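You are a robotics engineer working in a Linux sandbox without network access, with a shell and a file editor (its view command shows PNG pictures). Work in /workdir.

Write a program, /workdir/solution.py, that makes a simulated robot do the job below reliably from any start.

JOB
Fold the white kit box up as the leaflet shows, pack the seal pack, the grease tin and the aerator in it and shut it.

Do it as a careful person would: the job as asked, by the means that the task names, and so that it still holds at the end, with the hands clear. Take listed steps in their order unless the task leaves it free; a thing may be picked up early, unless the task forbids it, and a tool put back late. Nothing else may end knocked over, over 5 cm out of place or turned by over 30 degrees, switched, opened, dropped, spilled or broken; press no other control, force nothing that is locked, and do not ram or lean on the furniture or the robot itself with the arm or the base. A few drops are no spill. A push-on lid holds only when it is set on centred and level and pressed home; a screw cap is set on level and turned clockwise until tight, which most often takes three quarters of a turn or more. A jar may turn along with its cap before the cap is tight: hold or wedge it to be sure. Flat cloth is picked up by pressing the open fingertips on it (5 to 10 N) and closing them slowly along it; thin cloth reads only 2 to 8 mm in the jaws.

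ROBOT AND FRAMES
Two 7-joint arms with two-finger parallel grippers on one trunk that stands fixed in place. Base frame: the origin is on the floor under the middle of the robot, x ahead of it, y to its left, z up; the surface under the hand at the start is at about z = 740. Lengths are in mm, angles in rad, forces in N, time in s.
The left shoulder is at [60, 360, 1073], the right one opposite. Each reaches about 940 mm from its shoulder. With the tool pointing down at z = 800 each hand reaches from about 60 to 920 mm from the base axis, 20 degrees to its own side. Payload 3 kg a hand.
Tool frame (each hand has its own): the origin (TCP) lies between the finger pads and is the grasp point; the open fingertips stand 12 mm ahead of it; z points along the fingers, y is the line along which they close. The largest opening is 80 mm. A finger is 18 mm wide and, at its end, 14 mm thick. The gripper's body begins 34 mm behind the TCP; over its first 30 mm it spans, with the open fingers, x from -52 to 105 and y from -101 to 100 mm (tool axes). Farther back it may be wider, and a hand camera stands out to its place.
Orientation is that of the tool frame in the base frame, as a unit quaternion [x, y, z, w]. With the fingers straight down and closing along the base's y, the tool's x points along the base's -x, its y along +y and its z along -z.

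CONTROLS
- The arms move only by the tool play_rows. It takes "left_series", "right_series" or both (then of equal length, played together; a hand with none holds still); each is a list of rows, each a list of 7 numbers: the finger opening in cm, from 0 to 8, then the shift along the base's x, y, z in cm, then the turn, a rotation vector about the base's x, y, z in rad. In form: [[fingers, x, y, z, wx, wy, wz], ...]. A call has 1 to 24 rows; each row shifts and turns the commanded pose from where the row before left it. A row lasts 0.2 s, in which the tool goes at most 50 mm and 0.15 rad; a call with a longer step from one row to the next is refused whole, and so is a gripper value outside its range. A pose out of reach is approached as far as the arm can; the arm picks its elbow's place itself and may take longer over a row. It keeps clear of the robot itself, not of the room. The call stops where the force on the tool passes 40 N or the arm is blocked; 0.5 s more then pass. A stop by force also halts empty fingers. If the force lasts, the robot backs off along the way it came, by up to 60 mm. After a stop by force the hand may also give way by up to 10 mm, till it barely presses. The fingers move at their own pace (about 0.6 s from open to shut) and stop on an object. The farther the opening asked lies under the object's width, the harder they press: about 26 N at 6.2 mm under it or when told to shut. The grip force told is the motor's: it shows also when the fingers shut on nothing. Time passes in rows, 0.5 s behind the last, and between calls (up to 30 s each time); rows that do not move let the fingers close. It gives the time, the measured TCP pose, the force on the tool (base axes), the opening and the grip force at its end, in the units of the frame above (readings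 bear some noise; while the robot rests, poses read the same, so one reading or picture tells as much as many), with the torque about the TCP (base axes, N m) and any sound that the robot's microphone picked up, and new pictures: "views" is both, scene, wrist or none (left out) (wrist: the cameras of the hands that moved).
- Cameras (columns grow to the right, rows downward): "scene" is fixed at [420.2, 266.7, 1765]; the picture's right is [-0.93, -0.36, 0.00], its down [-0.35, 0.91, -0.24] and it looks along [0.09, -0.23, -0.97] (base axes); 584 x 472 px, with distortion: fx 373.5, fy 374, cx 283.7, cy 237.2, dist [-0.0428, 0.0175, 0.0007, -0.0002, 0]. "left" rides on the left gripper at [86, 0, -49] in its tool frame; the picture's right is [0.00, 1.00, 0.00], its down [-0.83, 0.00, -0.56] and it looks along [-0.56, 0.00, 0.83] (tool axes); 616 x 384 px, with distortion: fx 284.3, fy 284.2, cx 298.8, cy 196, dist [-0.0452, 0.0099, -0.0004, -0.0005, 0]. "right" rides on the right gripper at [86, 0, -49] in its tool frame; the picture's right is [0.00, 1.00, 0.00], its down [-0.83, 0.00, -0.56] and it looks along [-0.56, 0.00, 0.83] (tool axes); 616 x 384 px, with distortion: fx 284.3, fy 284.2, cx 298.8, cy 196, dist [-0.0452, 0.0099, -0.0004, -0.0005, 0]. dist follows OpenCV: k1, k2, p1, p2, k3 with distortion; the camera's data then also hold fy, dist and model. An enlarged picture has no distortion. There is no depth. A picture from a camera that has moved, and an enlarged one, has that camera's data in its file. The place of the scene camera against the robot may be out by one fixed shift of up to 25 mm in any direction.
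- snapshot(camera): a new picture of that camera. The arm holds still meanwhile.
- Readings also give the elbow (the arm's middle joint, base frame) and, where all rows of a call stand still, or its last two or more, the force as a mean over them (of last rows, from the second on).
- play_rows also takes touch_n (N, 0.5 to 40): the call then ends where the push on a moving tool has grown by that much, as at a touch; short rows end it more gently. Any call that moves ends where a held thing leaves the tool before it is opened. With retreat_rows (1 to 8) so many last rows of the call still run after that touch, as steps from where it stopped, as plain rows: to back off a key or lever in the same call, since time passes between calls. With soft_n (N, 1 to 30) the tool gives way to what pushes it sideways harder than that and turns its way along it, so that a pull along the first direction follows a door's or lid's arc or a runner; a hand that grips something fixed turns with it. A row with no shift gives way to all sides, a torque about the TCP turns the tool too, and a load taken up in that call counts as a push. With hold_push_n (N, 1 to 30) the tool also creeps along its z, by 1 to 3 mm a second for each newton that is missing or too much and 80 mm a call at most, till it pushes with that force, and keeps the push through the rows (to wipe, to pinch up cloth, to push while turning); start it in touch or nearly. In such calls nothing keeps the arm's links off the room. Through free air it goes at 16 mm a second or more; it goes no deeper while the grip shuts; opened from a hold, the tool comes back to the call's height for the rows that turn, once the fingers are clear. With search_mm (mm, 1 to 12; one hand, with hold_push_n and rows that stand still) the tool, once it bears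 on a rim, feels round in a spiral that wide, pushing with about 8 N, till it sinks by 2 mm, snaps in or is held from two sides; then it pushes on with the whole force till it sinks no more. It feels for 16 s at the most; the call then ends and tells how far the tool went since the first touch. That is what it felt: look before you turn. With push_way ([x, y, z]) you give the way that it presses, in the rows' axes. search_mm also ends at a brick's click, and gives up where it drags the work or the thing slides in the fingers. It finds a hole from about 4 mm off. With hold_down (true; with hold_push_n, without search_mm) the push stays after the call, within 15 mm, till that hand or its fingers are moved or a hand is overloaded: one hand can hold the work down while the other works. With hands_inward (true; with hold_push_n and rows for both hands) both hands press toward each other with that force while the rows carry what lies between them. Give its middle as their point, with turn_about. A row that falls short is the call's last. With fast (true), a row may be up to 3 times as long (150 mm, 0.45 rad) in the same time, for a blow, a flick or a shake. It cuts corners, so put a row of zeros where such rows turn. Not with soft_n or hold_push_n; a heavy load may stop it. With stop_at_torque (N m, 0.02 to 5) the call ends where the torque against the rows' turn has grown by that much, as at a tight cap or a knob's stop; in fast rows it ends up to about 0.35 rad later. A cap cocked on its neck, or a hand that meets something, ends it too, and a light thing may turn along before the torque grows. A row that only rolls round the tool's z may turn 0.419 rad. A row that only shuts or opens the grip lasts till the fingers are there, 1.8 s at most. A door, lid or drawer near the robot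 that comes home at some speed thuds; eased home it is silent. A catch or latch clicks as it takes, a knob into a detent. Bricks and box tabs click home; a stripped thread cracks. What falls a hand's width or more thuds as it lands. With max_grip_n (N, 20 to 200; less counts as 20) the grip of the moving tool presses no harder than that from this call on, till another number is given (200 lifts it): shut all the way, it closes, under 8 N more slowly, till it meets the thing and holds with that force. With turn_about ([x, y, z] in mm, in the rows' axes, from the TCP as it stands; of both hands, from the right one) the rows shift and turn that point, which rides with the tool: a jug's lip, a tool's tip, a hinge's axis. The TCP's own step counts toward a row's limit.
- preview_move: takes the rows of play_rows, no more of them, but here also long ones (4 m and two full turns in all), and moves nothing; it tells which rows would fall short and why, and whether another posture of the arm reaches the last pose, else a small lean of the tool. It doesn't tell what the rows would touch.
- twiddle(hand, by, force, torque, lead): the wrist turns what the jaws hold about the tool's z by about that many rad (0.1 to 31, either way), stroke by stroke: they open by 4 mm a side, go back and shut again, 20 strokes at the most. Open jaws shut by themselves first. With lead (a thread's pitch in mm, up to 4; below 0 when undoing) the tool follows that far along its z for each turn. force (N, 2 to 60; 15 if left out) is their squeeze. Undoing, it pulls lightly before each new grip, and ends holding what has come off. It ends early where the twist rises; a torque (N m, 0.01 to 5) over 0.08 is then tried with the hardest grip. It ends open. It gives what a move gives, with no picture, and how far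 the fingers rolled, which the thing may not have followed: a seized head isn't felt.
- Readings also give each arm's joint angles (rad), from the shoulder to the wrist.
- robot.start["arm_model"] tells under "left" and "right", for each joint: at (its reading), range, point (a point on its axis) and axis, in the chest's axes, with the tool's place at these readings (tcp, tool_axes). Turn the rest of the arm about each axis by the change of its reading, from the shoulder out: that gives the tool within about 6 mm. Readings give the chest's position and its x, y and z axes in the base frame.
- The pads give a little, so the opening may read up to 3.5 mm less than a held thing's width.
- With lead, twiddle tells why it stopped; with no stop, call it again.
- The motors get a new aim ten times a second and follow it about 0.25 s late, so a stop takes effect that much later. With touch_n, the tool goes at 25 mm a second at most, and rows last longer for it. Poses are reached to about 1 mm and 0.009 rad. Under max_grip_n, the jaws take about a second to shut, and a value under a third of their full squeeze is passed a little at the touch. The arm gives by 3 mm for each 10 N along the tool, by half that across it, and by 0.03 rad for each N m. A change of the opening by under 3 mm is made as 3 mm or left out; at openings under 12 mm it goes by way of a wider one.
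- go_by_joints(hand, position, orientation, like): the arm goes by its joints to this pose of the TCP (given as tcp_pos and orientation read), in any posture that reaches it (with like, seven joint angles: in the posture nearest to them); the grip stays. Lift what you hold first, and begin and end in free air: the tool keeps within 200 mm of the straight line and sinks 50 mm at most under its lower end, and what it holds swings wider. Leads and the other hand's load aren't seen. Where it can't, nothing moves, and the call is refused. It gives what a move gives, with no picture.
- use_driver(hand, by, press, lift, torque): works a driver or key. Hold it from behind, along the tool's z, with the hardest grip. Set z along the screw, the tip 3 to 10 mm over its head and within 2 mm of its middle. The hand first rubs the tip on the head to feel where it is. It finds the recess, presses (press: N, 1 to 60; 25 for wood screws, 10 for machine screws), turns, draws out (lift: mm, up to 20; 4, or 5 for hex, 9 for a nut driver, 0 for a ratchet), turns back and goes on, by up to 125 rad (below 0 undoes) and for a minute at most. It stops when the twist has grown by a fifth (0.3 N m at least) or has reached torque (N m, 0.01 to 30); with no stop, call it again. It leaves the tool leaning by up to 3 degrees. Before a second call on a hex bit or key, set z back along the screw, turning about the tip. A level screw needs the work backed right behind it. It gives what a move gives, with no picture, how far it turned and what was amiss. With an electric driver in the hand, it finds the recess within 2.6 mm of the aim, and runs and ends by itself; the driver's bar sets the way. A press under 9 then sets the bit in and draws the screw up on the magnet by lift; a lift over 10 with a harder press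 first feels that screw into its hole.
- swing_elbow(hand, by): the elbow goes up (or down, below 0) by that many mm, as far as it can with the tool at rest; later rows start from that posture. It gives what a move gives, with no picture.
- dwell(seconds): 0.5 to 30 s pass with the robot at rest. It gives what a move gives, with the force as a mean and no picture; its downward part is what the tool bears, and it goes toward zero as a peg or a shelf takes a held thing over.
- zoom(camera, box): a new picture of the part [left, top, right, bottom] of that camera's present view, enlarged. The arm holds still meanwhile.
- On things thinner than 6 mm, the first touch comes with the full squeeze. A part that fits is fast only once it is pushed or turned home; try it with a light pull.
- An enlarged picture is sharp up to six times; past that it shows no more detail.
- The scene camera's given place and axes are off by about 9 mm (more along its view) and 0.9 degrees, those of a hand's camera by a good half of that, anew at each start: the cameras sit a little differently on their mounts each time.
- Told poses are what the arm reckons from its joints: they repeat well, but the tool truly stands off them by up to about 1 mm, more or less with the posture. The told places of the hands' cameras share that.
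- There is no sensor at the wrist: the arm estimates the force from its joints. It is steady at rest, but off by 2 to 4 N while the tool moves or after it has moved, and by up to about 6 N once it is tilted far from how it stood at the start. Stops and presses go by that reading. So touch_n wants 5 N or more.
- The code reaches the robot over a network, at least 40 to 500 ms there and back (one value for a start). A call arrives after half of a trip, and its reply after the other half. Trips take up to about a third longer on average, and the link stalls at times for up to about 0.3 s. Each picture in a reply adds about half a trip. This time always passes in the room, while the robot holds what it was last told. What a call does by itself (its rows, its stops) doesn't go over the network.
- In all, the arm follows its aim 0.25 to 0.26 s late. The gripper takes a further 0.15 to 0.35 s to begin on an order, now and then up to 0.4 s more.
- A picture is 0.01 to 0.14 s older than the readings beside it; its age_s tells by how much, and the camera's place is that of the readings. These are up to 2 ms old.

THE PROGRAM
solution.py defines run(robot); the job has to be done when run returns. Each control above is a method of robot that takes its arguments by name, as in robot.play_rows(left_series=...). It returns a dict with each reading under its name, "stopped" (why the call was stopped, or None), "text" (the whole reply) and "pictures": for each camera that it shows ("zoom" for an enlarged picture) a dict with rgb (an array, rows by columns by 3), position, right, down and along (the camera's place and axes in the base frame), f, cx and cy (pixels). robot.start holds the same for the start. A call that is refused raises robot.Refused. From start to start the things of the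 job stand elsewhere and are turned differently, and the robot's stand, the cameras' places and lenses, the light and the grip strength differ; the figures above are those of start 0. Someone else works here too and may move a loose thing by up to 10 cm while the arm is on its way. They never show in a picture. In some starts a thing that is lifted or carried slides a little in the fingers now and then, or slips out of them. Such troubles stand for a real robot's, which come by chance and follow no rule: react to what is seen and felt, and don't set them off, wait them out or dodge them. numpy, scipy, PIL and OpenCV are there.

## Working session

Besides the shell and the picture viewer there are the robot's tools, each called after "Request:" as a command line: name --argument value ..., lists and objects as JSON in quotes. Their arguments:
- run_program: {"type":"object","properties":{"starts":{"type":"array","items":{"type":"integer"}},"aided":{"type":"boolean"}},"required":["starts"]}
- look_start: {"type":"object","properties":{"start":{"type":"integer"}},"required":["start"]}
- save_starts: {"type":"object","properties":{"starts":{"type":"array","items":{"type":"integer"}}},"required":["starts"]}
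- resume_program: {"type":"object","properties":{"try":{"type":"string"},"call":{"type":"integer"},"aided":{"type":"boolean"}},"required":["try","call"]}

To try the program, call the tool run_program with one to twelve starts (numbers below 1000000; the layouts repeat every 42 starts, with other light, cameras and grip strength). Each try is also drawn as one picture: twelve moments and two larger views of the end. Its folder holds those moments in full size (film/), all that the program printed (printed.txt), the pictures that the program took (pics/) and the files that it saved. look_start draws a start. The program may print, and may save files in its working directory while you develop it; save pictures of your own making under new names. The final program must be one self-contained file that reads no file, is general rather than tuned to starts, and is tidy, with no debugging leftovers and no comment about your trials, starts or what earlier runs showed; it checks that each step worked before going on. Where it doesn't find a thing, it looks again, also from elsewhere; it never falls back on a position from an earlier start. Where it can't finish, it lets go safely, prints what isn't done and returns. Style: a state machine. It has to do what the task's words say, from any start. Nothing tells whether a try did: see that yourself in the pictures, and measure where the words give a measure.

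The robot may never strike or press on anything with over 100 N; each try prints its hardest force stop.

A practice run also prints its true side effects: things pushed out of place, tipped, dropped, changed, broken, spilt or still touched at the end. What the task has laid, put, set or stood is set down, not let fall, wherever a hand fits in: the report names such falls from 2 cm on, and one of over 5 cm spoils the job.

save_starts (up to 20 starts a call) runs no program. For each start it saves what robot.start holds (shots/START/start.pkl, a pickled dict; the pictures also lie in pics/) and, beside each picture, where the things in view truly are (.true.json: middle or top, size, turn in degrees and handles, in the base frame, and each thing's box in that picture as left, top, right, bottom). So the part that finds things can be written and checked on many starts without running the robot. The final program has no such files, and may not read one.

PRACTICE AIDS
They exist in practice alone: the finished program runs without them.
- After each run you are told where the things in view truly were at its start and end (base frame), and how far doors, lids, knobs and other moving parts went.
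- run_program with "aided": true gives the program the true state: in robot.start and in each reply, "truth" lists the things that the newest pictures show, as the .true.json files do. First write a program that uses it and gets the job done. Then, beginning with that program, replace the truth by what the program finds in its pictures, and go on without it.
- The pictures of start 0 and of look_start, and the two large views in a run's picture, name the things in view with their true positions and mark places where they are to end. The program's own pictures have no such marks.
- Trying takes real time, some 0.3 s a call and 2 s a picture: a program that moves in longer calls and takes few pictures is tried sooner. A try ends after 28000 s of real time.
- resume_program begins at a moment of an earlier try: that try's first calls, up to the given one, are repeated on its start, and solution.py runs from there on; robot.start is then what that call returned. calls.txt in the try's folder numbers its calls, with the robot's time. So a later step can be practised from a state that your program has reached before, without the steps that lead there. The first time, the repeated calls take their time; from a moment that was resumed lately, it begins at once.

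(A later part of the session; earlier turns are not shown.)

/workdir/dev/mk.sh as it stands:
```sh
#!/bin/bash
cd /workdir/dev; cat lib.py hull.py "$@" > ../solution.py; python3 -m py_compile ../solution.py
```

```bash
cd /workdir/src && cat a_head.py b_box.py d_arms.py dry.py res.py z_dev.py mk.sh
```

```text
"""Fold the white kit box, pack the seal pack, the grease tin and the aerator, and shut it.

Lengths are in mm, angles in degrees, forces in N. Places on the box are given in the box frame:
its origin is on the bench under the middle of the box floor, X runs away from the robot,
Y toward the lid and Z up. The hand on the front wall's side is "fore", the other one "aft".
"""
import itertools
import math
from collections import Counter, namedtuple
from contextlib import suppress

import cv2
import numpy as np
from scipy.optimize import least_squares
from scipy.spatial.transform import Rotation

BENCH = 740.0                       # height of the bench top
CARD = 2.8                          # thickness of the card
TIP = 13.1                          # fingertips ahead of the TCP
FINGER = 14.0                       # thickness of a fingertip
SIDE_OF = {"left": 1, "right": -1}
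OTHER = {"left": "right", "right": "left"}
NEAR, FAR = -1, 1


class Trouble(Exception):
    """A step did not go as it should."""


def vec(*values):
    return np.array(values, float)


UP = vec(0, 0, 1)
SHOULDER = {hand: vec(60, 360 * side) for hand, side in SIDE_OF.items()}
REACH = 770.0                       # from the shoulder, with the fingers straight down on the bench


def sin(angle):
    return math.sin(math.radians(angle))


def cos(angle):
    return math.cos(math.radians(angle))


def unit(v):
    return v / np.linalg.norm(v)


def turn(axis, angle):
    return Rotation.from_rotvec(unit(axis) * math.radians(angle)).as_matrix()


def tool_axes(z, x):
    return np.column_stack([x, np.cross(z, x), z])


def steps(start, end, count):
    """Even steps from start (left out) to end."""
    return np.linspace(start, end, count + 1)[1:]


# ---------------------------------------------------------------------------- the box

SIDE_X, SIDE_HEIGHT, EAR_Y = 91.5, 48.4, 93.2
WALL_Y, WALL_HEIGHT = 96.6, 48.1
LID_LENGTH, WING_X = 182.9, 87.0
FRONT_END, FLAP_END = -196.0, 368.0

Panel = namedtuple("Panel", "parent hinge outward outline")


def both_halves(*half):
    return list(half) + [(-x, y) for x, y in reversed(half)]


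def cut_blank():
    """The panels as they lie in the flat blank, each after the one that it hangs on."""
    panels = {
        "floor": Panel(None, None, None, both_halves((91.5, -96.6), (91.5, 96.6))),
        "front": Panel("floor", (0, -96.6), (0, -1), both_halves((93, -144.5), (93, -96.6))),
        "top": Panel("front", (0, -144.5), (0, -1), both_halves((89, -151.4), (89, -144.5))),
        "inner": Panel("top", (0, -151.4), (0, -1), both_halves(
            (32, -196), (35, -199.2), (65.5, -199.2), (68, -196), (86, -196), (88.5, -151.4))),
        "back": Panel("floor", (0, 96.6), (0, 1), both_halves((91.7, 96.6), (91.7, 144.7))),
        "lid": Panel("back", (0, 144.7), (0, 1), both_halves((87, 144.7), (87, 327.6))),
        "flap": Panel("lid", (0, 327.6), (0, 1), both_halves((82, 327.6), (71, 368))),
    }
    wall = [(91.5, -93.2), (139.7, -93.2), (139.7, 93.2), (91.5, 93.2)]
    wing = [(87, 151), (99, 156), (110.5, 167), (119, 180), (127.2, 196), (127.2, 306.5), (87, 322.3)]
    for s in (NEAR, FAR):
        panels["side", s] = Panel("floor", (91.5 * s, 0), (s, 0), [(s * x, y) for x, y in wall])
        panels["wing", s] = Panel("lid", (87 * s, 0), (s, 0), [(s * x, y) for x, y in wing])
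        for end, tip in ((-1, 152), (1, 149.5)):
            ear = [(94.7, 93.2), (137.7, 93.2), (137.7, tip - 20), (128, tip), (94.7, tip)]
            panels["ear", s, end] = Panel(("side", s), (0, 93.2 * end), (0, end),
                                          [(s * x, end * y) for x, y in ear])
    return panels


def rim_points(outline):
    """Points along an outline and the outward normal at each."""
    corners = np.array([(x, y, CARD / 2) for x, y in outline])
    points, normals = [], []
    for a, b in zip(corners, np.roll(corners, -1, 0)):
        count = round(np.linalg.norm(b - a) / 7)
        normal = np.cross(unit(b - a), UP)
        if cv2.pointPolygonTest(np.float32(outline), tuple(((a + b) / 2 + normal)[:2]), False) > 0:
            normal = -normal
        points += [a + (b - a) * (k + 0.5) / count for k in range(count)]
        normals += [normal] * count
    return corners, np.array(points), np.array(normals)


PANELS = cut_blank()
RIMS = {name: rim_points(panel.outline) for name, panel in PANELS.items()}
PLACE = ("x", "y", "yaw")
SIDES = (("side", FAR), ("side", NEAR))
WINGS = (("wing", FAR), ("wing", NEAR))
FRONT_EARS = (("ear", FAR, -1), ("ear", NEAR, -1))


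class Box:
    """The box's place ("x", "y", "yaw") and the angle of each crease, under its panel's name."""

    def __init__(self, values):
        self.values = values
        yaw = values["yaw"]
        self.origin = vec(values["x"], values["y"], BENCH)
        away = vec(cos(yaw), sin(yaw), 0) * (1 if cos(yaw) > 0 else -1)
        self.axes = np.column_stack([away, vec(-sin(yaw), cos(yaw), 0), UP])

    def __getitem__(self, name):
        return self.values.get(name, 0.0)

    def changed(self, values):
        return Box({**self.values, **values})

    def to_base(self, points):
        return self.origin + np.asarray(points, float) @ self.axes.T

    def to_box(self, points):
        return (points - self.origin) @ self.axes

    def placements(self):
        """For each panel, the matrix and shift that take it from the flat blank to the base frame."""
        placed = {"floor": (self.axes, self.origin)}
        for name, panel in PANELS.items():
            if panel.parent:
                matrix, shift = placed[panel.parent]
                if self[name]:
                    hinge = vec(*panel.hinge, CARD / 2)
                    fold = turn(np.cross(vec(*panel.outward, 0), UP), self[name])
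                    matrix, shift = matrix @ fold, shift + matrix @ (hinge - fold @ hinge)
                placed[name] = matrix, shift
        return placed

    def outlines(self):
        return [RIMS[name][0] @ matrix.T + shift for name, (matrix, shift) in self.placements().items()]


# ---------------------------------------------------------------------------- moving

Pose = namedtuple("Pose", "position rotation gap", defaults=(None, None, None))


def between(a, b):
    """The shift and the rotation vector that lead from one pose to another."""
    return b.position - a.position, Rotation.from_matrix(b.rotation @ a.rotation.T).as_rotvec()


class Arms:
    """Both arms: turns way points into rows, and keeps the last readings."""

    def __init__(self, robot):
        self.robot = robot
        self.readings = dict(robot.start)
        self.mounts = {hand: np.zeros(6) for hand in SIDE_OF}
        self.aim = {hand: Pose(gap=self.gap(hand)) for hand in SIDE_OF}
        self.clicks = 0
        self.settle(*SIDE_OF)

    def position(self, hand):
        return np.array(self.readings[hand + "_tcp_pos"], float)

    def rotation(self, hand):
        return Rotation.from_quat(self.readings[hand + "_orientation"]).as_matrix()

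    def force(self, hand):
        return np.array(self.readings[hand + "_contact_force"], float)

    def gap(self, hand):
        return self.readings[hand + "_finger_gap"]

    def settle(self, *hands):
        """Count further moves from where these hands truly are."""
        for hand in hands:
            self.aim[hand] = Pose(self.position(hand), self.rotation(hand), self.aim[hand].gap)

    def call(self, control, **arguments):
        try:
            reply = getattr(self.robot, control)(**arguments)
        except self.robot.Refused as refusal:
            raise Trouble(f"the robot refused a move: {refusal}") from refusal
        self.readings.update(reply)
        self.clicks += str(reply.get("heard")).count("click")
        return reply

    def wait(self, seconds):
        self.call("dwell", seconds=seconds)

    def view(self, hand):
        return View(hand, self.call("snapshot", camera=hand)["pictures"][hand], self.mounts)

    def move(self, paths, step=40.0, **options):
        """Take each hand through its way points, in step with the other; None in a Pose keeps that part."""
        aims, rows = {hand: self.aim[hand] for hand in paths}, []
        for poses in itertools.zip_longest(*paths.values(), fillvalue=Pose()):
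            ends = {hand: Pose(*(old if new is None else new for old, new in zip(aims[hand], pose)))
                    for hand, pose in zip(paths, poses)}
            legs = {hand: between(aims[hand], ends[hand]) for hand in paths}
            count = max(1, *(math.ceil(max(np.linalg.norm(shift) / step, np.linalg.norm(twist) / 0.13) - 1e-6)
                             for shift, twist in legs.values()))
            rows += [{hand: Pose(aims[hand].position + shift * t,
                                 Rotation.from_rotvec(twist * t).as_matrix() @ aims[hand].rotation, ends[hand].gap)
                      for hand, (shift, twist) in legs.items()} for t in steps(0, 1, count)]
            aims = ends
        retries = 3
        while rows:
            played, rows, before = rows[:24], rows[24:], dict(self.aim)
            if self.play(played, **options) or self.miss(before | played[-1]) < 1.5:
                continue
            if retries:
                retries -= 1
                if "meet the other arm" in self.readings["text"]:
                    self.spread_elbows()
                rows = [before | row for row in played[np.argmin([self.miss(row) for row in played]):] + rows]
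            elif self.miss(played[-1]) > 9:
                raise Trouble("a pose was out of reach")

    def play(self, rows, **options):
        """Play poses as the rows of one call; tell whether the arms followed all of them."""
        hands, series = list(rows[0]), {}
        for hand in hands:
            way = [self.aim[hand]] + [row[hand] for row in rows]
            legs = [between(a, b) for a, b in zip(way, way[1:])]
            series[hand + "_series"] = [vec(pose.gap / 10, *shift / 10, *twist).tolist()
                                        for pose, (shift, twist) in zip(way[1:], legs)]
        reply = self.call("play_rows", **series, **options)
        self.aim.update(rows[-1])
        if reply["stopped"]:
            self.settle(*SIDE_OF)
            if "left the tool" in reply["stopped"] and not any(
                    self.aim[hand].gap == 0 and f"({hand} hand)" in reply["stopped"] for hand in SIDE_OF):
                return False
            for hand in hands:
                gripping = self.readings[hand + "_finger_force"] > 5
                self.aim[hand] = self.aim[hand]._replace(gap=0.0 if gripping else np.clip(self.gap(hand), 0, 80))
            raise Trouble(reply["stopped"])
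        short = [hand for hand in hands if hand + " hand out of reach" in reply["text"] or
                 np.linalg.norm(self.position(hand) - self.aim[hand].position) > 6 > np.linalg.norm(self.force(hand))]
        self.settle(*short)
        return not short

    def miss(self, row):
        """How far the hands are from these poses; a turn counts as the way of a point 100 mm out."""
        legs = [between(self.aim[hand], pose) for hand, pose in row.items()]
        return max(np.linalg.norm(shift) + 100 * np.linalg.norm(twist) for shift, twist in legs)

    def joints(self, hand):
        return np.array(self.readings[hand + "_joint angles"], float)

    def spread_elbows(self):
        """Lower the elbows that lean outward, which takes the forearms further apart."""
        for hand in SIDE_OF:
            _, pitch, roll = self.joints(hand)[:3]
            if pitch > 0.2 and 0.05 < roll < 1:
                self.call("swing_elbow", hand=hand, by=-45)

    def swing_to(self, hand, pose):
        """In free air, go to a pose by the joints, ending with the elbow leaning a little outward."""
        self.call("go_by_joints", hand=hand, position=pose.position.tolist(),
                  orientation=Rotation.from_matrix(pose.rotation).as_quat().tolist(),
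                  like=[-0.15, 0.1, 0.35, 2.3, 0, 0.8, self.joints(hand)[6]])
        self.settle(hand)

    def straighten(self, hand):
        """Bring back an elbow that has wandered."""
        if not 0 < self.joints(hand)[2] < 0.7:
            self.swing_to(hand, self.aim[hand])

    def go(self, hand, *path, **options):
        self.move({hand: path}, **options)

    def touch(self, hand, pose, force):
        """Go gently to a pose; tell whether something stopped the hand on its way."""
        try:
            self.go(hand, pose, step=4, touch_n=force)
        except Trouble:
            if "as much as was asked" not in str(self.readings["stopped"]):
                raise
            return True
        return False

    def shift(self, hand, by, **options):
        self.go(hand, Pose(self.aim[hand].position + by), **options)

    def set_gap(self, hand, gap, **options):
        self.go(hand, Pose(gap=gap), **options)


import sys,pickle,numpy as np,os,inspect
from scipy.spatial.transform import Rotation as Rot
sys.path.insert(0,'/workdir/dev'); os.chdir('/tmp')
from kin import Arm
exec(compile(''.join(open('/workdir/src/'+f).read() for f in('a_head.py','b_box.py','c_see.py','d_arms.py','e_job.py')),'sol','exec'))
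SPH=vec(*[(0,y,z,27) for y in(-75,-50,-25,0,25,50,75) for z in(-60,-84)],(-40,0,-60,24),(86,0,-64,24),(55,0,-75,18),(0,0,-125,48),(0,0,-170,48),(0,0,-215,50),(0,0,-5,18))
def hull(arm,p,R):
    pts=p+SPH[:,:3]@R.T; w=p-R[:,2]*207; j=arm.P[4]; el=arm.P[3]; u=-arm.Ax[4]*np.sign(-arm.Ax[4]@(el-j)); b=arm.Ax[5]
    a=[(w+j)/2,j,j+45*b,j+85*b,j+85*b+60*u,j+75*b+120*u,j+35*b+180*u,j+240*u,j+(el-j)*.8,el]
    return np.vstack([pts,a]),np.r_[SPH[:,3],[52,52,52,48,40,40,48,58,60,70]]
class Fake:
    global MG; MG=np.r_[np.full(17,-8),[28]*3,0,[28]*10]
    class Refused(Exception): pass
    def __init__(s):
        s.start=pickle.load(open('/workdir/shots/24/start.pkl','rb')); s.st=dict(s.start); s.st['text']=''; s.st['stopped']=None; s.st['heard']='click'; s.n=0; s.arm={h:Arm(s.start,h) for h in SIDE_OF}; s.out={}
    def play_rows(s,left_series=None,right_series=None,**k):
        s.n+=1; fs=[f for f in inspect.stack(0)[1:] if isinstance(f.frame.f_locals.get('self'),Job) and f.function not in('park','lift','draw_back')]; tag=f'{fs[0].function}:{fs[0].lineno}' if fs else 'x'
        o=s.out.setdefault(tag,[1e9,None,0,9,''])
        for i in range(len(left_series or right_series)):
            hs=[]
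            for h,r in(('left',left_series),('right',right_series)):
                if r:
                    r=np.array(r[i]); assert np.linalg.norm(r[1:4])<=5.001 and np.linalg.norm(r[4:])<=0.1501 and 0<=r[0]<=8,(tag,r)
                    s.st[h+'_tcp_pos']=list(np.array(s.st[h+'_tcp_pos'])+10*r[1:4]); s.st[h+'_finger_gap']=max(r[0]*10,s.w)
                    s.st[h+'_orientation']=list((Rot.from_rotvec(r[4:])*Rot.from_quat(s.st[h+'_orientation'])).as_quat())
                p,R=np.array(s.st[h+'_tcp_pos']),Rot.from_quat(s.st[h+'_orientation']).as_matrix()
                if r is not None or not hasattr(s.arm[h],'P'):
                    e,m,j=s.arm[h].track(p,R,6); o[2]=max(o[2],e)
                    if m<o[3]: o[3]=m; o[4]=f'{h[0]}{j}'
                hs.append(hull(s.arm[h],p,R))
            D=np.linalg.norm(hs[0][0][:,None]-hs[1][0][None],axis=2)-hs[0][1][:,None]-hs[1][1][None]
            D=D-np.maximum(MG[:,None],MG[None])
            if D.min()<o[0]: o[0]=D.min(); o[1]=tuple(int(x) for x in np.unravel_index(D.argmin(),D.shape))
        if os.environ.get('Q') and os.environ['Q'] in tag: print(tag,np.round(s.arm['left'].q,2),np.round(s.arm['right'].q,2))
        return dict(s.st)
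    def dwell(s,**k): return dict(s.st)
    w=2.5
Job.locate=Job.check_unmoved=lambda *a,**k:[None]
cover=lambda v,b:-b['front']; support=lambda *a:(0,0); Job.look_over=(lambda f:f)(Job.look_over)
Job.check_grip=lambda *a:None
Job.lock_inner_wall=(lambda f:lambda s:(setattr(s.arms.robot,"w",9.3),f(s),setattr(s.arms.robot,"w",2.5)))(Job.lock_inner_wall)
Arms.view=Arms.straighten=lambda *a:None
Job.sight=lambda *a:0
LIM=float(sys.argv[1])
for at in [tuple(map(float,a.split(','))) for a in sys.argv[2:]]:
    f=Fake(); j=Job(f); j.box=Box(dict(zip(PLACE,at))); sg=SIDE_OF[j.fore]; j.target=j.box
    class P: points=np.array([[[2000.,0]]]); top=np.zeros((1,1),bool); tall=top; edge=0
    j.plan=P; j.items={n:Item(n,vec(*p),h,30) for n,p,h in(('seal pack',(560,450),30),('grease tin',(700,450),None),('aerator',(600,-450),None))}
    for x,y,z,spin,lean in SURVEY_POSES: j.arms.move({hand:[Pose(vec(x,y*side,z),upright(hand,spin,lean),80)] for hand,side in SIDE_OF.items()})
    j.calibration_views(); bc=Job.break_crease; j.break_crease=lambda side: bc(j,side) or True
    for st in(j.sides,j.ears,j.front_wall,j.back_wall,j.wings,j.flap): st()
    for n in ITEMS: f.w=ITEMS[n].width; j.pack()
    f.w=2.5
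    for st in(j.shut,j.tuck_wings,j.shut,j.tuck_flap,j.shut): (setattr(f,"w",9.3),st())
    out={}
    for t,o in f.out.items():
        k=t.split(':')[0]; p=out.setdefault(k,[1e9,None,0,9,'']); 
        if o[0]<p[0]: p[:2]=o[0],f'{t[-4:]}{o[1]}'.replace(' ','')
        p[2]=max(p[2],o[2])
        if o[3]<p[3]: p[3:]=o[3:]
    f.out=out
    print(at,'calls',f.n,'; '.join(f'{t}'+(f' {o[0]:.0f}@{o[1]}' if o[0]<LIM else '')+(f' ERR {o[2]:.0f}' if o[2]>3 else '')+(f' {o[4]} {o[3]:.2f}' if o[3]<0.05 else '') for t,o in f.out.items() if o[0]<LIM or o[2]>3 or o[3]<0.05),flush=True)
"""python3 res.py RUN[_startN] CALL STATE [extra.py] : build solution.py that resumes in STATE with the knowledge saved at or before CALL"""
import sys,pickle,glob,os,subprocess,base64
run,call,state=sys.argv[1],int(sys.argv[2]),sys.argv[3]
d=glob.glob(f'/workdir/runs/{int(run):03d}_*')[0] if run.isdigit() else '/workdir/runs/'+run
S=pickle.load(open(d+'/states.pkl','rb')); k=max(n for n in S if n<=call); print(d,'state of call',k)
open('/tmp/resume.py','w').write(f'''
import base64 as _b
_RES=_pk.loads(_b.b64decode({base64.b64encode(pickle.dumps(S[k]))!r})); _STATE={state!r}; _N={call}
_resume()
''')
subprocess.run(['/workdir/src/mk.sh','z_dev.py',*sys.argv[4:],'/tmp/resume.py'])

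# ======================= development wrappers
import inspect as _ins, time as _time
np.set_printoptions(precision=1,suppress=True,linewidth=200)
_log=open('log.txt','w'); _q=open('q.txt','w'); _T={}; _J=[]
def _w(*a): _log.write(' '.join(str(x) for x in a)+'\n'); _log.flush()
print=lambda *a: _w('##',*a)
_SHORT={'back wall':'bw','lid':'lid','right back ear':'rbe','right lid wing':'rw','left back ear':'lbe','left lid wing':'lw','lid flap':'flap','right side':'rs','left side':'ls','right front ear':'rfe','left front ear':'lfe','inner wall':'iw','front wall':'fw','wall top':'wt'}
_call=Arms.call; _last={}
def _call2(s,control,**k):
    try: r=_call(s,control,**k)
    except Trouble as e: _w('REFUSED',e); raise
    s.n=getattr(s,'n',0)+1
    fs=[f for f in _ins.stack(0)[1:] if 'self' in f.frame.f_locals and isinstance(f.frame.f_locals['self'],Job) and f.function[0]!='_']
    tag='<'.join(f.function for f in fs[:2])+(f':{fs[0].lineno}' if fs else '')
    for t in r.get('truth') or []: _T[t['name']]=t
    ch=''
    for n,t in _T.items():
        if 'now' in t and n[14:] in _SHORT:
            if abs(t['now']-_last.get(n,0))>=1.5: ch+=f" {_SHORT[n[14:]]}={t['now']:.0f}"; _last[n]=t['now']
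        elif n in ITEMS or n=='white kit box':
            v=vec(*t['centre'],t['tilt']/3)
            if n not in _last or np.abs(v-_last[n]).max()>2.5: ch+=f" {n.split()[-1]}@{v[0]:.0f},{v[1]:.0f},{v[2]:.0f}/{t['yaw']:.0f}/{t['tilt']}"; _last[n]=v
    j=_J[0]; B=j.box.axes if j.box else np.eye(3); hs=(j.fore,j.aft) if j.box else ('left','right')
    o=' '.join('%s[%.0f %.0f %.0f]g%.1f'%(c,*(s.force(h)@B),s.gap(h)) for c,h in zip('FA',hs))
    x=''.join(' !'+l[:260] for l in r['text'].split('\n') if 'out of reach' in l or l.startswith('heard'))
    if control=='play_rows': _q.write(repr((s.n,tag,[list(map(float,s.readings[h+'_joint angles'])) for h in SIDE_OF],'meet' in r['text']))+'\n'); _q.flush()
    if control!='snapshot' or ch: _w(s.n,tag,o,ch,('STOP '+r['stopped'][:150]) if r.get('stopped') else '',x)
    return r
Arms.call=_call2
_init=Job.__init__
def _init2(s,robot): _J[:]=[s]; _init(s,robot)
Job.__init__=_init2
def _err(box):
    t=_T.get('white kit box')
    if not t: return ''
    return 'err '+str(box.to_box(vec(*t['centre']))[:2])+' %.1f'%((t['yaw']-box['yaw']+180)%360-180)
def _short(box): return ' '.join(f"{k if isinstance(k,str) else k[0]+''.join('-+'[i>0] for i in k[1:])}={v:.1f}" for k,v in box.values.items() if k[0]!='ear' and not (k in('front','top','inner') and v in(0,90)))
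_loc=Job.locate
def _loc2(s,*a,**k):
    v=_loc(s,*a,**k); _w('= LOCATE',_short(s.box),'sup %d %.2f'%support(v,s.box),_err(s.box)); return v
Job.locate=_loc2
_ct=Job.choose_target
def _ct2(s):
    t=_ct(s); _w('= SURVEY',_short(s.box),_err(s.box),'edge',s.plan.edge,'depth',s.plan.depth(t['y']-260,t['y']+260),'target',t['x'],{h[0]:m*vec(1,1,1,57,57,57) for h,m in s.arms.mounts.items()},[(i.place,i.heading and round(i.heading)) for i in s.items.values()]); return t
Job.choose_target=_ct2
_si=Job.sight
def _si2(s,name,hand):
    m=_si(s,name,hand); t=_T.get(name); i=s.items[name]
    _w('= SIGHT',name,m and round(m,1),i.place,*(['err',i.place-t['centre'][:2],i.heading and round((i.heading-t['yaw']+90)%180-90,1)] if t else [])); return m
Job.sight=_si2
import pickle as _pk, zlib as _z
_saved={}
def _save(s):
    _saved[getattr(s.arms,'n',0)]=dict(box=s.box and s.box.values,mounts={h:m.copy() for h,m in s.arms.mounts.items()},items={n:tuple(i) for n,i in s.items.items()},
      rest={k:_pk.loads(_pk.dumps(v)) for k,v in s.__dict__.items() if k not in('arms','box','plan','target','items') and not callable(v)},target=s.target and s.target.values,
      aim={h:tuple(p) for h,p in s.arms.aim.items()},plan=s.plan and (s.plan.edge,_z.compress(_pk.dumps(s.plan.top))))
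    _pk.dump(_saved,open('states.pkl','wb'))
def _wrap(name):
    f=getattr(Job,name)
    def g(s):
        _w('>>',name,'at',getattr(s.arms,'n',0),'clock',s.arms.readings.get('clock')); _save(s); return f(s)
    g.__name__=name; setattr(Job,name,g)
for _n in STATES: _wrap(_n)
def _resume():
    i=Job.__init__
    def init(s,robot):
        i(s,robot); r=_RES; s.arms.n=_N
        s.box=Box(r['box']); s.target=Box(r['target']); s.arms.mounts.update(r['mounts']); s.items={n:Item(*v) for n,v in r['items'].items()}; s.__dict__.update(r['rest'])
        s.plan=BenchMap.__new__(BenchMap); s.plan.points=level_grid(BenchMap.XS,BenchMap.YS,1)[...,:2]; s.plan.edge=r['plan'][0]; s.plan.top=_pk.loads(_z.decompress(r['plan'][1])); s.plan.bench=s.plan.top; s.plan.tall=~s.plan.top&(s.plan.points[...,0]>s.plan.edge+150)&(abs(s.plan.points[...,1])<480)
        for h,p in r['aim'].items(): s.arms.aim[h]=s.arms.aim[h]._replace(gap=p[2])
        s.survey=getattr(s,_STATE)
        if _STATE=='exp':
            def exp():
                try: return Job.exp(s)
                except Trouble as e: _w('## exp:',e)
            s.survey=exp
    Job.__init__=init
#!/bin/bash
cd /workdir/src; cat a_head.py b_box.py c_see.py d_arms.py e_job.py "$@" > ../solution.py; python3 -m py_compile ../solution.py
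```

```bash
cd /workdir/src && cat c_see.py; sed -n 320,330p e_job.py
```

```text
# ---------------------------------------------------------------------------- seeing

BENCH_COLOUR = vec(130, 91, 64)
MOUNT_SPREAD = vec(5, 5, 5, 0.01, 0.01, 0.01)       # how far a hand camera may sit off: mm, rad


def is_bench(rgb):
    r, g, b = np.moveaxis(rgb, -1, 0)
    return (g > 0.6 * r) & (g < 0.8 * r) & (b > 0.38 * r) & (b < 0.64 * r) & (r > 35)


def is_floor(rgb):
    r, g, b = np.moveaxis(rgb, -1, 0)
    return (g >= 0.8 * r) & (g < 1.02 * r) & (b > 0.45 * r) & (b < 0.78 * r) & (r > 45)


def is_card(rgb):
    r, g, b = np.moveaxis(rgb, -1, 0)
    return (g > 0.85 * r) & (g < 1.1 * r) & (b > 0.68 * r) & (b < 1.15 * r) & (b > 75)


def is_blue(rgb):
    r, g, b = np.moveaxis(rgb, -1, 0)
    return (b > 1.15 * r + 8) & (b > g)


def is_green(rgb):
    r, g, b = np.moveaxis(rgb, -1, 0)
    return (g > 1.08 * r) & (g > 1.2 * b) & (g > 60)


def fill(mask, polygons):
    for polygon in polygons:
        cv2.fillPoly(mask, [np.int32(np.round(polygon * 16))], 1, shift=4)
    return mask


class View:
    """A hand camera's picture, its colours balanced on the bench top."""

    def __init__(self, hand, picture, mounts):
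        self.hand, self.camera, self.mounts = hand, picture, mounts
        self.position = np.array(picture["position"], float)
        self.axes = np.column_stack([picture[k] for k in ("right", "down", "along")])
        rgb = picture["rgb"].astype(np.float32)
        r, g, b = np.moveaxis(rgb, -1, 0)
        brown = (g > 0.58 * r) & (g < 0.82 * r) & (b > 0.38 * r) & (b < 0.66 * r) & (r > 50)
        if brown.sum() > 3000:
            rgb *= np.float32(BENCH_COLOUR / np.median(rgb[brown], axis=0))
        self.rgb = rgb
        self.size = vec(rgb.shape[1], rgb.shape[0])
        self.evidence = np.float32(is_card(rgb)) - np.float32(is_bench(rgb))

    def project(self, points, mount=None):
        """Pixels of points in the base frame, and whether each lies in the picture."""
        mount = self.mounts[self.hand] if mount is None else mount
        camera = self.camera
        p = ((points - self.position) @ self.axes - mount[:3]) @ Rotation.from_rotvec(mount[3:]).as_matrix()
        depth = np.maximum(p[..., 2], 5.0)
        x, y = p[..., 0] / depth, p[..., 1] / depth
        r2 = np.minimum(x * x + y * y, 2.5)
        k1, k2, p1, p2, k3 = camera["dist"]
        radial = 1 + r2 * (k1 + r2 * (k2 + r2 * k3))
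        column = camera["cx"] + camera["f"] * (x * radial + 2 * p1 * x * y + p2 * (r2 + 2 * np.minimum(x * x, r2)))
        row = camera["cy"] + camera["fy"] * (y * radial + 2 * p2 * x * y + p1 * (r2 + 2 * np.minimum(y * y, r2)))
        pixels = np.stack([column, row], -1)
        return pixels, (p[..., 2] > 30) & np.all((pixels > 3) & (pixels < self.size - 4), axis=-1)

    def sample(self, pixels):
        pixels = np.float32(pixels)
        return cv2.remap(self.rgb, pixels[..., 0], pixels[..., 1], cv2.INTER_LINEAR)

    def colours(self, grid):
        """The picture's colour at a grid of points in the base frame; black where it doesn't reach."""
        pixels, seen = self.project(grid)
        return self.sample(pixels) * seen[..., None]

    def silhouette(self, box):
        rims = [np.linspace(outline, np.roll(outline, -1, 0), 4, endpoint=False, axis=1).reshape(-1, 3)
                for outline in box.outlines()]
        pixels = np.clip(self.project(np.vstack(rims))[0], -3000, 3000)
        return fill(np.zeros(self.rgb.shape[:2], np.uint8), np.split(pixels, np.cumsum([len(r) for r in rims])[:-1]))

    def edges(self, box, reach):
        """Follow the box's silhouette and find the step from card to ground within `reach` pixels of it."""
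        names, flat, ahead, outer = [], [], [], []
        for name, (matrix, shift) in box.placements().items():
            _, points, normals = RIMS[name]
            facing = (self.position - matrix @ points[0] - shift) @ matrix[:, 2]
            points = points + UP * math.copysign(CARD / 2, facing)
            names += [name] * len(points)
            flat.append(points)
            ahead.append((points + np.cross(UP, normals)) @ matrix.T + shift)
            outer.append((points + normals) @ matrix.T + shift)
        flat = np.vstack(flat)
        pixels, seen = self.project(place_points(box, names, flat))
        normals = (self.project(np.vstack(ahead))[0] - pixels) @ vec((0, 1), (-1, 0))
        normals /= np.linalg.norm(normals, axis=1, keepdims=True) + 1e-9
        normals *= np.sign(np.sum(normals * (self.project(np.vstack(outer))[0] - pixels), 1, keepdims=True))
        mask = self.silhouette(box)
        for gap in (2.5, 6):
            beside = np.int32(np.clip(np.round(pixels + gap * normals), 0, self.size - 1))
            seen &= mask[beside[:, 1], beside[:, 0]] == 0
        if not seen.any():
            return Edges([], flat[seen], pixels[seen], normals[seen], np.zeros(0), 0)
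        index = np.flatnonzero(seen)
        pixels, normals = pixels[index], normals[index]

        offsets = np.arange(-reach - 5, reach + 7.1, 0.5)
        profile = self.sample(pixels[:, None] + offsets[None, :, None] * normals[:, None])
        card, ground, blue = is_card(profile), is_bench(profile) | is_floor(profile), profile[..., 2]
        k = np.arange(10, len(offsets) - 14)
        drop = blue[:, k - 2] - blue[:, k + 2]
        card &= ~ground | (blue > 1.5 * blue[:, -1:])
        valid = card[:, k - 5] & card[:, k - 3] & (ground[:, k + 8] | ground[:, k + 13]) & ~card[:, k + 5]
        best = np.argmax(np.where(valid, drop, 0), axis=1)
        rows = np.arange(len(best))
        good = valid[rows, best] & (drop[rows, best] > 18)
        around = k[best][:, None] + np.arange(-3, 4)
        slope = np.maximum(blue[rows[:, None], around - 1] - blue[rows[:, None], around + 1], 1e-3) ** 2
        off = np.sum(slope * offsets[around], 1) / slope.sum(1)
        return Edges([names[i] for i in index[good]], flat[index[good]],
                     (pixels + off[:, None] * normals)[good], normals[good], off[good], len(index))


Edges = namedtuple("Edges", "names flat pixels normals off tried")


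def place_points(box, names, flat):
    """Base-frame places of points that are given on the flat blank, each with its panel's name."""
    placed, points, start = box.placements(), np.empty_like(flat), 0
    for name, run in itertools.groupby(names):
        end = start + len(list(run))
        points[start:end] = flat[start:end] @ placed[name][0].T + placed[name][1]
        start = end
    return points


def fit_box(views, box, free, reaches=(10, 5, 2.5), calibrate=False):
    """Move the `free` values of the box, and with `calibrate` the cameras' mounts, onto the edges seen."""
    mounts = views[0].mounts
    hands = sorted(mounts) if calibrate else []
    for reach in reaches:
        found = [(view, view.edges(box, reach)) for view in views]
        start = vec(*[box[name] for name in free])

        def unpack(x):
            tried = dict(mounts, **dict(zip(hands, x[len(free):].reshape(-1, 6) * MOUNT_SPREAD)))
            return box.changed(dict(zip(free, start + x[:len(free)]))), tried

        def misfit(x):
            moved, tried = unpack(x)
            parts = [x[:len(free)] * 0.05, x[len(free):] * 0.5]
            for view, edges in found:
                pixels = view.project(place_points(moved, edges.names, edges.flat), tried[view.hand])[0]
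                parts.append(np.sum((pixels - edges.pixels) * edges.normals, 1))
            return np.concatenate(parts)

        first = np.concatenate([np.zeros(len(free))] + [mounts[hand] / MOUNT_SPREAD for hand in hands])
        box, tried = unpack(least_squares(misfit, first, loss="cauchy", f_scale=reach / 4, max_nfev=12).x)
        box = box.changed({name: np.clip(box[name], -10, 100) for name in free if name not in PLACE})
        mounts.update(tried)
    return box


def support(views, box, panels=None):
    """How many points of the silhouette (of these panels) lie on an edge, and their share of all."""
    hits = tried = 0
    for view in views:
        edges = view.edges(box, 2.5)
        hits += sum(abs(off) < 1.5 and (panels is None or name in panels)
                    for name, off in zip(edges.names, edges.off))
        tried += edges.tried
    return hits, hits / max(tried, 1)


def likeliest(views, boxes, reach=8):
    """The one of these boxes whose silhouette has the most edge close by."""
    return max(boxes, key=lambda box: sum(np.sum(1 - abs(view.edges(box, reach).off) / (reach + 2))
                                          for view in views))


def cover(views, box):
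    """How much card lies within the box's silhouette, less how much bench."""
    return sum(cv2.sumElems(view.evidence * view.silhouette(box))[0] for view in views)


def slide_onto(views, box, free):
    """A coarse search from far off: change the box step by step for as long as more card gets covered."""
    moves = [move for move in ({"x": 1}, {"y": 1}, {"yaw": 0.3}, {"lid": 0.4}, {"back": 0.5, "lid": -0.5})
             if set(move) <= set(free)]
    best = cover(views, box)
    for step in (32, 16, 8, 4):
        while moves:
            boxes = [box.changed({name: box[name] + by * size for name, size in move.items()})
                     for move in moves for by in (step, -step)]
            scores = [cover(views, tried) for tried in boxes]
            if max(scores) <= best:
                break
            best, box = max(scores), boxes[np.argmax(scores)]
    return box


def find_box(views, box, free, seeds):
    """Fit the box from where it last was, with the likeliest of the seeds' creases; if that is poor, search wider."""
    boxes = [box.changed(seed) for seed in seeds] or [box]
    fits = [fit_box(views, likeliest(views, boxes), free)]
    if support(views, fits[0])[1] < 0.63:
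        for start in boxes[::len(boxes) // 4 + 1]:
            slid = slide_onto(views, start, free)
            fits.append(fit_box(views, likeliest(views, [slid] + [slid.changed(seed) for seed in seeds]), free,
                                reaches=(14, 10, 5, 2.5)))
    return max(fits, key=lambda fit: math.prod(support(views, fit)) * (abs(fit["yaw"] - box["yaw"]) < 40))


def level_grid(xs, ys, height):
    x, y = np.meshgrid(xs, ys, indexing="ij")
    return np.stack([x, y, np.full(x.shape, BENCH + height)], -1)


class BenchMap:
    """A plan of the bench in square cells, put together from several views."""

    CELL = 4.0
    XS, YS = np.arange(200, 1150, CELL), np.arange(-800, 800, CELL)

    def __init__(self, views):
        grid = level_grid(self.XS, self.YS, 1)
        self.points = grid[..., :2]
        colours = [view.colours(grid) for view in views]
        self.bench = np.any([is_bench(c) for c in colours], axis=0)
        self.floor = np.any([is_floor(c) for c in colours], axis=0)
        self.card = np.any([is_card(c) & (c[..., 2] > 125) for c in colours], axis=0) & ~self.bench

    def footprint(self, polygons):
        corner = vec(self.YS[0], self.XS[0])
        return fill(np.zeros(self.bench.shape, np.uint8), [(p[:, 1::-1] - corner) / self.CELL for p in polygons]) > 0

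    def distance_to(self, cells):
        return cv2.distanceTransform(np.uint8(~cells), cv2.DIST_L2, 5) * self.CELL

    def find_blank(self):
        """The flat blank that best matches the card, with bench all round it."""
        pad = 100
        evidence = np.pad(np.float32(self.card) - np.float32(self.bench), pad)
        best, found = -np.inf, None
        for yaw in range(0, 360, 3):
            outlines = Box({"x": 0, "y": 0, "yaw": yaw}).outlines()
            shape = fill(np.zeros((2 * pad + 1,) * 2, np.uint8), [p[:, 1::-1] / self.CELL + pad for p in outlines])
            pattern = 3 * np.float32(shape) - 2 * np.float32(cv2.dilate(shape, np.ones((11, 11), np.uint8)))
            _, score, _, (column, row) = cv2.minMaxLoc(cv2.matchTemplate(evidence, pattern, cv2.TM_CCORR))
            if score > best:
                best, found = score, Box({"x": self.XS[row], "y": self.YS[column], "yaw": yaw})
        return found

    def survey(self, box, items):
        """Find the bench's front edge, and the part of its top that only the job's things stand on."""
        covered = self.distance_to(self.footprint(box.outlines())) < 10
        for item in items:
            covered |= np.linalg.norm(self.points - item.place, axis=-1) < item.radius + 25
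        plain = cv2.morphologyEx(np.uint8(self.bench), cv2.MORPH_CLOSE, np.ones((3, 3), np.uint8))
        plain = cv2.morphologyEx(plain, cv2.MORPH_OPEN, np.ones((7, 15), np.uint8)) > 0
        _, labels, stats, _ = cv2.connectedComponentsWithStats(np.uint8(plain | covered), connectivity=4)
        top = labels == 1 + np.argmax(stats[1:, cv2.CC_STAT_AREA])
        rows = (top & plain).sum(1) + (covered.sum(1) * 0.5) > 0.3 * top.sum(1).max()
        rows &= (top & ~covered & self.floor).sum(1) < 0.4 * (top & ~covered).sum(1)
        self.edge = self.XS[np.argmax(rows)]
        top &= self.points[..., 0] >= self.edge
        self.top = cv2.morphologyEx(np.uint8(top), cv2.MORPH_CLOSE, np.ones((9, 9), np.uint8)) > 0
        self.tall = ~self.top & (self.points[..., 0] > self.edge + 150) & (abs(self.points[..., 1]) < 480)

    def depth(self, y_low, y_high):
        """Up to which x the bench is free between these two y."""
        blocked = ~self.top[:, (self.YS > y_low) & (self.YS < y_high)].all(1) & (self.XS > self.edge + 150)
        return self.XS[np.argmax(blocked)]


Kind = namedtuple("Kind", "colour yellowish length width face_area slot")
ITEMS = {
    "seal pack": Kind(is_blue, False, 70, 45, (2400, 6500), (0, 35)),
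    "grease tin": Kind(is_green, False, 48, 48, (1100, 2700), (35, -40)),
    "aerator": Kind(is_green, True, 24, 24, (110, 750), (-42, -40)),
}
ITEM_HEIGHT = 20.0
Item = namedtuple("Item", "name place heading radius")


def find_items(view, name, middle, span, cell=1.0):
    """All things round `middle` that show whole, with the item's colour and size and bench or card about them."""
    kind = ITEMS[name]
    grid = level_grid(*(np.arange(c - s, c + s, cell) for c, s in zip(middle, span)), ITEM_HEIGHT + 1)
    colours = view.colours(grid)
    mask = cv2.morphologyEx(np.uint8(kind.colour(colours)), cv2.MORPH_CLOSE, np.ones((3, 3), np.uint8))
    unseen = cv2.dilate(np.uint8(colours.sum(-1) == 0), np.ones((5, 5), np.uint8))
    found = []
    for contour in cv2.findContours(mask, cv2.RETR_EXTERNAL, cv2.CHAIN_APPROX_NONE)[0]:
        face = cv2.fillConvexPoly(np.zeros_like(mask), cv2.convexHull(contour), 1) > 0
        if not kind.face_area[0] < face.sum() * cell ** 2 < kind.face_area[1] or unseen[face].any():
            continue
        around = colours[cv2.dilate(np.uint8(face), np.ones((int(40 / cell),) * 2, np.uint8)) > face]
        red, _, blue = np.median(colours[face & (mask > 0)], axis=0)
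        if np.mean(is_bench(around) | is_card(around)) < 0.4 or (red > 1.25 * blue) != kind.yellowish:
            continue
        points = grid[face][:, :2]
        if kind.length == kind.width:
            found.append(Item(name, points.mean(0), None, kind.width / 2))
        else:
            found.append(Item(name, *fit_block(points, view.position, kind), math.hypot(kind.length, kind.width) / 2))
    return found


def fit_block(points, eye, kind):
    """Middle and heading of a block from its silhouette, which holds its top and the sides that show."""
    ways = np.array([(cos(a), sin(a)) for a in range(0, 360, 10)])
    extent = (points @ ways.T).max(0)
    shrink = ITEM_HEIGHT / (eye[2] - BENCH)
    corners = np.array([(a * kind.length / 2, b * kind.width / 2, 0) for a in (-1, 1) for b in (-1, 1)])

    def misfit(x):
        top = x[:2] + (corners @ turn(UP, x[2]).T)[:, :2]
        return (np.vstack([top, top + (eye[:2] - top) * shrink]) @ ways.T).max(0) + x[3] - extent

    fits = [least_squares(misfit, [*points.mean(0), heading, 0], loss="soft_l1") for heading in (0, 45, 90, 135)]
    x = min(fits, key=lambda fit: fit.cost).x
    return x[:2], x[2]


        def at(height):
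            return self.pose((0, y, CARD + height), rotation, 80, lowest_tip(rotation))

        self.arms.go(self.aft, at(75))
        self.check_unmoved(self.fore)
        self.arms.go(self.aft, at(16))
        self.arms.go(self.aft, at(-force / 2.8), step=4)
        self.press_with(self.aft, vec(0, 0, force))

    def let_up(self):
        self.arms.shift(self.fore, self.way(0, -90, 10))
```

```bash
cd /workdir/src && sed -n 308,322p e_job.py; python3 res.py 087_start64 195 back_wall; cd /workdir; python3 lg.py 087 -n 64,54 -s back_wall,wings,flap -w 150 | head -90
```

```text
        goal = box.changed({k: self.target[k] + slip * (self.target[k] - box[k]) for k in PLACE})
        swing = turn(UP, goal["yaw"] - box["yaw"])
        self.arms.move({hand: [Pose(goal.origin + swing @ (aim[hand].position - box.origin), swing @ aim[hand].rotation)]
                        for hand in hands}, step=6)
        self.box = box.changed({k: self.target[k] for k in PLACE})

    # ---- side walls and ears

    def hold_down(self, y, force):
        """The aft hand pins the flat lid to the bench."""
        rotation = self.stance(self.aft, 90, 0, 24)

        def at(height):
            return self.pose((0, y, CARD + height), rotation, 80, lowest_tip(rotation))

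/workdir/runs/087_start64 state of call 195
== 087_start54 OK 
>> back_wall at 213 clock 354.1
214 park<take_stock:749 F[0 0 1] A[-1 -1 1]
215 park<take_stock:751 F[1 0 1] A[0 -2 0]
= LOCATE x=522.2 y=83.7 yaw=178.9 side+=90.0 side-=90.0 sup 367 0.78 err [-0.1 1.7] 0.1
218 take_side<hold_tray:935 F[0 1 0]g39.8 A[1 -1 0]
220 take_side<hold_tray:938 F[1 0 1]g39.8 A[1 -1 0]
221 grip_card<take_side:754 F[2 0 2]g2.8 A[1 -1 0]
222 back_wall:1206 F[0 0 1]g2.8 A[-1 0 0]
223 back_wall:1209 F[1 2 1]g2.8 A[1 0 1] box@522,89,778/179/22 lid=-2 bw=-3
224 back_wall:1210 F[1 2 1]g2.8 A[1 0 1]
225 grip_card<back_wall:754 F[0 2 1]g2.8 A[1 0 0]g2.8
226 back_wall:1214 F[-4 2 14]g2.8 A[-2 -5 -1]g2.8 box@524,81,742/179/0 flap=-2 lid=10 bw=14
227 back_wall:1217 F[2 2 14]g2.8 A[0 3 -3]g2.8 box@527,82,745/179/2 flap=-11 iw=92 wt=87 lid=19 bw=84 rbe=89
228 back_wall:1218 F[1 0 13]g2.8 A[-1 2 -5]g2.8
229 back_wall:1219 F[2 2 7]g2.8 A[1 0 7]g2.8 box@525,83,742/179/1 flap=-8 lid=40 bw=69
230 back_wall:1220 F[-1 2 10]g2.8 A[1 0 6]g2.8
231 back_wall:1222 F[-1 0 9]g2.8 A[2 -1 0]g2.8 flap=1 lid=32 bw=61
232 back_wall:1223 F[0 1 8]g2.8 A[0 -1 1] lid=26 bw=58
233 back_wall:1224 F[-2 0 12]g2.8 A[1 -3 0] lid=21 bw=44 rbe=87
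234 draw_back<back_wall:1229 F[-1 1 12]g2.8 A[1 -1 -1] lid=18 bw=36
>> wings at 234 clock 398.8
235 measure_lid<wings:1236 F[1 2 7]g2.8 A[1 -1 -2] lbe=84
= LOCATE x=522.2 y=83.7 yaw=178.9 side+=90.0 side-=90.0 back=38.4 lid=16.3 sup 84 0.49 err [1.9 1.6] 0.1
237 twist_wing<wings:1258 F[0 1 9]g2.8 A[-2 0 2]
238 twist_wing<wings:1260 F[-1 1 11]g2.8 A[0 -1 3]
239 grip_card<twist_wing:754 F[0 1 9]g2.8 A[0 -2 3]g2.2
240 twist_wing<wings:1262 F[-2 -1 9]g2.8 A[6 1 4]g2.2 flap=-4 lw=102
241 twist_wing<wings:1263 F[-4 0 11]g2.8 A[6 1 4]g2.2 rs=91
242 twist_wing<wings:1265 F[-1 -1 8]g2.8 A[-1 -1 1]g2.2 flap=-1 lw=61
243 twist_wing<wings:1268 F[-2 1 10]g2.8 A[0 -2 2]g24.1 lw=60
244 draw_back<twist_wing:1229 F[-1 0 9]g2.8 A[1 -1 0]g24.1
245 measure_lid<wings:1236 F[0 1 7]g2.8 A[0 1 -1]
= LOCATE x=522.2 y=83.7 yaw=178.9 side+=90.0 side-=90.0 back=40.1 lid=13.9 wing+=59.5 sup 91 0.55 err [1.8 0.6] 0.1
247 twist_wing<wings:1258 F[0 0 7]g2.8 A[1 -1 1]
248 twist_wing<wings:1258 F[-1 1 7]g2.8 A[1 -1 0]
249 twist_wing<wings:1260 F[0 1 7]g2.8 A[0 -1 1]
250 grip_card<twist_wing:754 F[-1 1 10]g2.8 A[0 1 1]g2.2
251 twist_wing<wings:1262 F[1 2 7]g2.8 A[-2 0 1]g2.2 flap=-4 rw=103 lid=16 bw=38
252 twist_wing<wings:1263 F[0 3 9]g2.8 A[0 -2 1]g2.2
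253 twist_wing<wings:1265 F[1 3 7]g2.8 A[1 -4 0]g2.2 flap=-1 rw=62
254 twist_wing<wings:1268 F[-3 2 13]g2.8 A[1 -2 0]g24.1 rw=60
255 draw_back<twist_wing:1229 F[-1 2 10]g2.8 A[1 -1 -1]g24.1
>> flap at 255 clock 458.4
256 measure_lid<flap:1236 F[0 1 8]g2.8 A[1 -1 0] bw=37
= LOCATE x=522.2 y=83.7 yaw=178.9 side+=90.0 side-=90.0 back=37.9 lid=14.8 wing+=60.4 wing-=60.0 sup 105 0.64 err [0.8 0.7] 0.1
258 flap:1280 F[0 0 6]g2.8 A[1 -2 1]
259 flap:1282 F[1 2 9]g2.8 A[0 0 2]
260 grip_card<flap:754 F[0 2 8]g2.8 A[-1 -1 2]g2.8
261 flap:1284 F[1 4 7]g2.8 A[-2 0 1]g2.8 flap=93 lid=19 bw=29 rbe=84
262 flap:1285 F[1 2 6]g2.8 A[-1 0 0]g2.8
263 flap:1287 F[0 2 7]g2.8 A[0 0 -1]g2.8 flap=54 bw=35
264 flap:1290 F[0 2 8]g2.8 A[-1 -1 0]g29.7
265 draw_back<flap:1229 F[2 0 3]g2.8 A[1 0 -1]g29.7 rbe=86
266 park<flap:749 F[1 2 9]g2.8 A[-1 -1 -1]
267 park<flap:751 F[1 0 6]g2.8 A[0 -1 0]
268 flap:1293 F[1 1 1]g29.7 A[0 -1 0] box@522,83,741/179/0
269 lift<flap:738 F[1 1 2]g29.7 A[1 -2 1]
== 087_start64 FAIL pack*5 shut*5 tuck_wings*4
>> back_wall at 195 clock 331.2
196 park<take_stock:749 F[0 0 0] A[0 -1 0]
197 park<take_stock:751 F[0 -1 0] A[0 -1 0]
= LOCATE x=623.2 y=-82.7 yaw=1.4 side+=90.0 side-=90.0 sup 281 0.68 err [-0.2 -0.3] -0.4
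200 take_side<hold_tray:935 F[0 -1 -1]g40.0 A[0 0 0]
202 take_side<hold_tray:938 F[0 0 0]g40.0 A[-1 -1 0]
203 grip_card<take_side:754 F[0 0 2]g2.9 A[0 -1 0]
204 back_wall:1206 F[0 -1 -1]g2.9 A[-1 0 -2]
205 back_wall:1209 F[0 0 0]g2.9 A[0 0 -1] box@622,-90,778/2/22 lid=-2 bw=-3
206 back_wall:1210 F[1 0 0]g2.9 A[-1 -1 -2]
207 grip_card<back_wall:754 F[1 0 0]g2.9 A[-1 -1 -1]g2.9
208 back_wall:1214 F[0 -1 8]g2.9 A[1 -5 -4]g2.9 box@624,-81,743/2/1 lid=10 flap=-2 bw=13
209 back_wall:1217 F[4 0 11]g2.9 A[-2 3 -2]g2.5 box@627,-82,745/1/2 lbe=88 lid=36 wt=84 flap=-13 iw=95 bw=69
210 back_wall:1218 F[3 -1 11]g2.9 A[-2 2 -2]g2.5 lid=34 bw=71
211 back_wall:1219 F[2 -1 6]g2.9 A[1 -1 3]g2.5 lid=53 flap=-10 bw=57
212 back_wall:1220 F[1 0 7]g2.9 A[1 -1 2]g2.5
213 back_wall:1222 F[0 -3 8]g2.9 A[1 -1 0]g2.5 box@624,-83,742/1/1 lid=43 flap=-1 bw=52
214 back_wall:1223 F[0 1 7]g2.9 A[0 -1 0] lid=36 bw=49
215 back_wall:1224 F[0 0 6]g2.9 A[-2 -1 0] lbe=86 lid=28 bw=38
216 draw_back<back_wall:1229 F[1 1 6]g2.9 A[1 0 -1] bw=29 rbe=82
>> wings at 216 clock 375.9
217 measure_lid<wings:1236 F[1 1 6]g2.9 A[0 -1 0]
= LOCATE x=623.2 y=-82.7 yaw=1.4 side+=90.0 side-=90.0 back=27.5 lid=24.5 sup 113 0.66 err [0.8 -0.4] 0.6
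219 twist_wing<wings:1258 F[0 0 7]g2.9 A[-3 -1 1]
220 twist_wing<wings:1260 F[0 1 7]g2.9 A[0 -2 0] lid=22
221 grip_card<twist_wing:754 F[-1 0 7]g2.9 A[-1 -2 0]g2.5
222 twist_wing<wings:1262 F[0 0 6]g2.9 A[1 -1 1]g2.5 lid=24 bw=27 rw=103
223 twist_wing<wings:1263 F[0 0 6]g2.9 A[1 0 1]g2.5
224 twist_wing<wings:1265 F[0 0 7]g2.9 A[-3 -2 -1]g2.5 rw=62
225 twist_wing<wings:1268 F[1 0 6]g2.9 A[-2 -1 0]g24.5 rw=60
226 draw_back<twist_wing:1229 F[1 0 6]g2.9 A[-1 0 -1]g24.5
```

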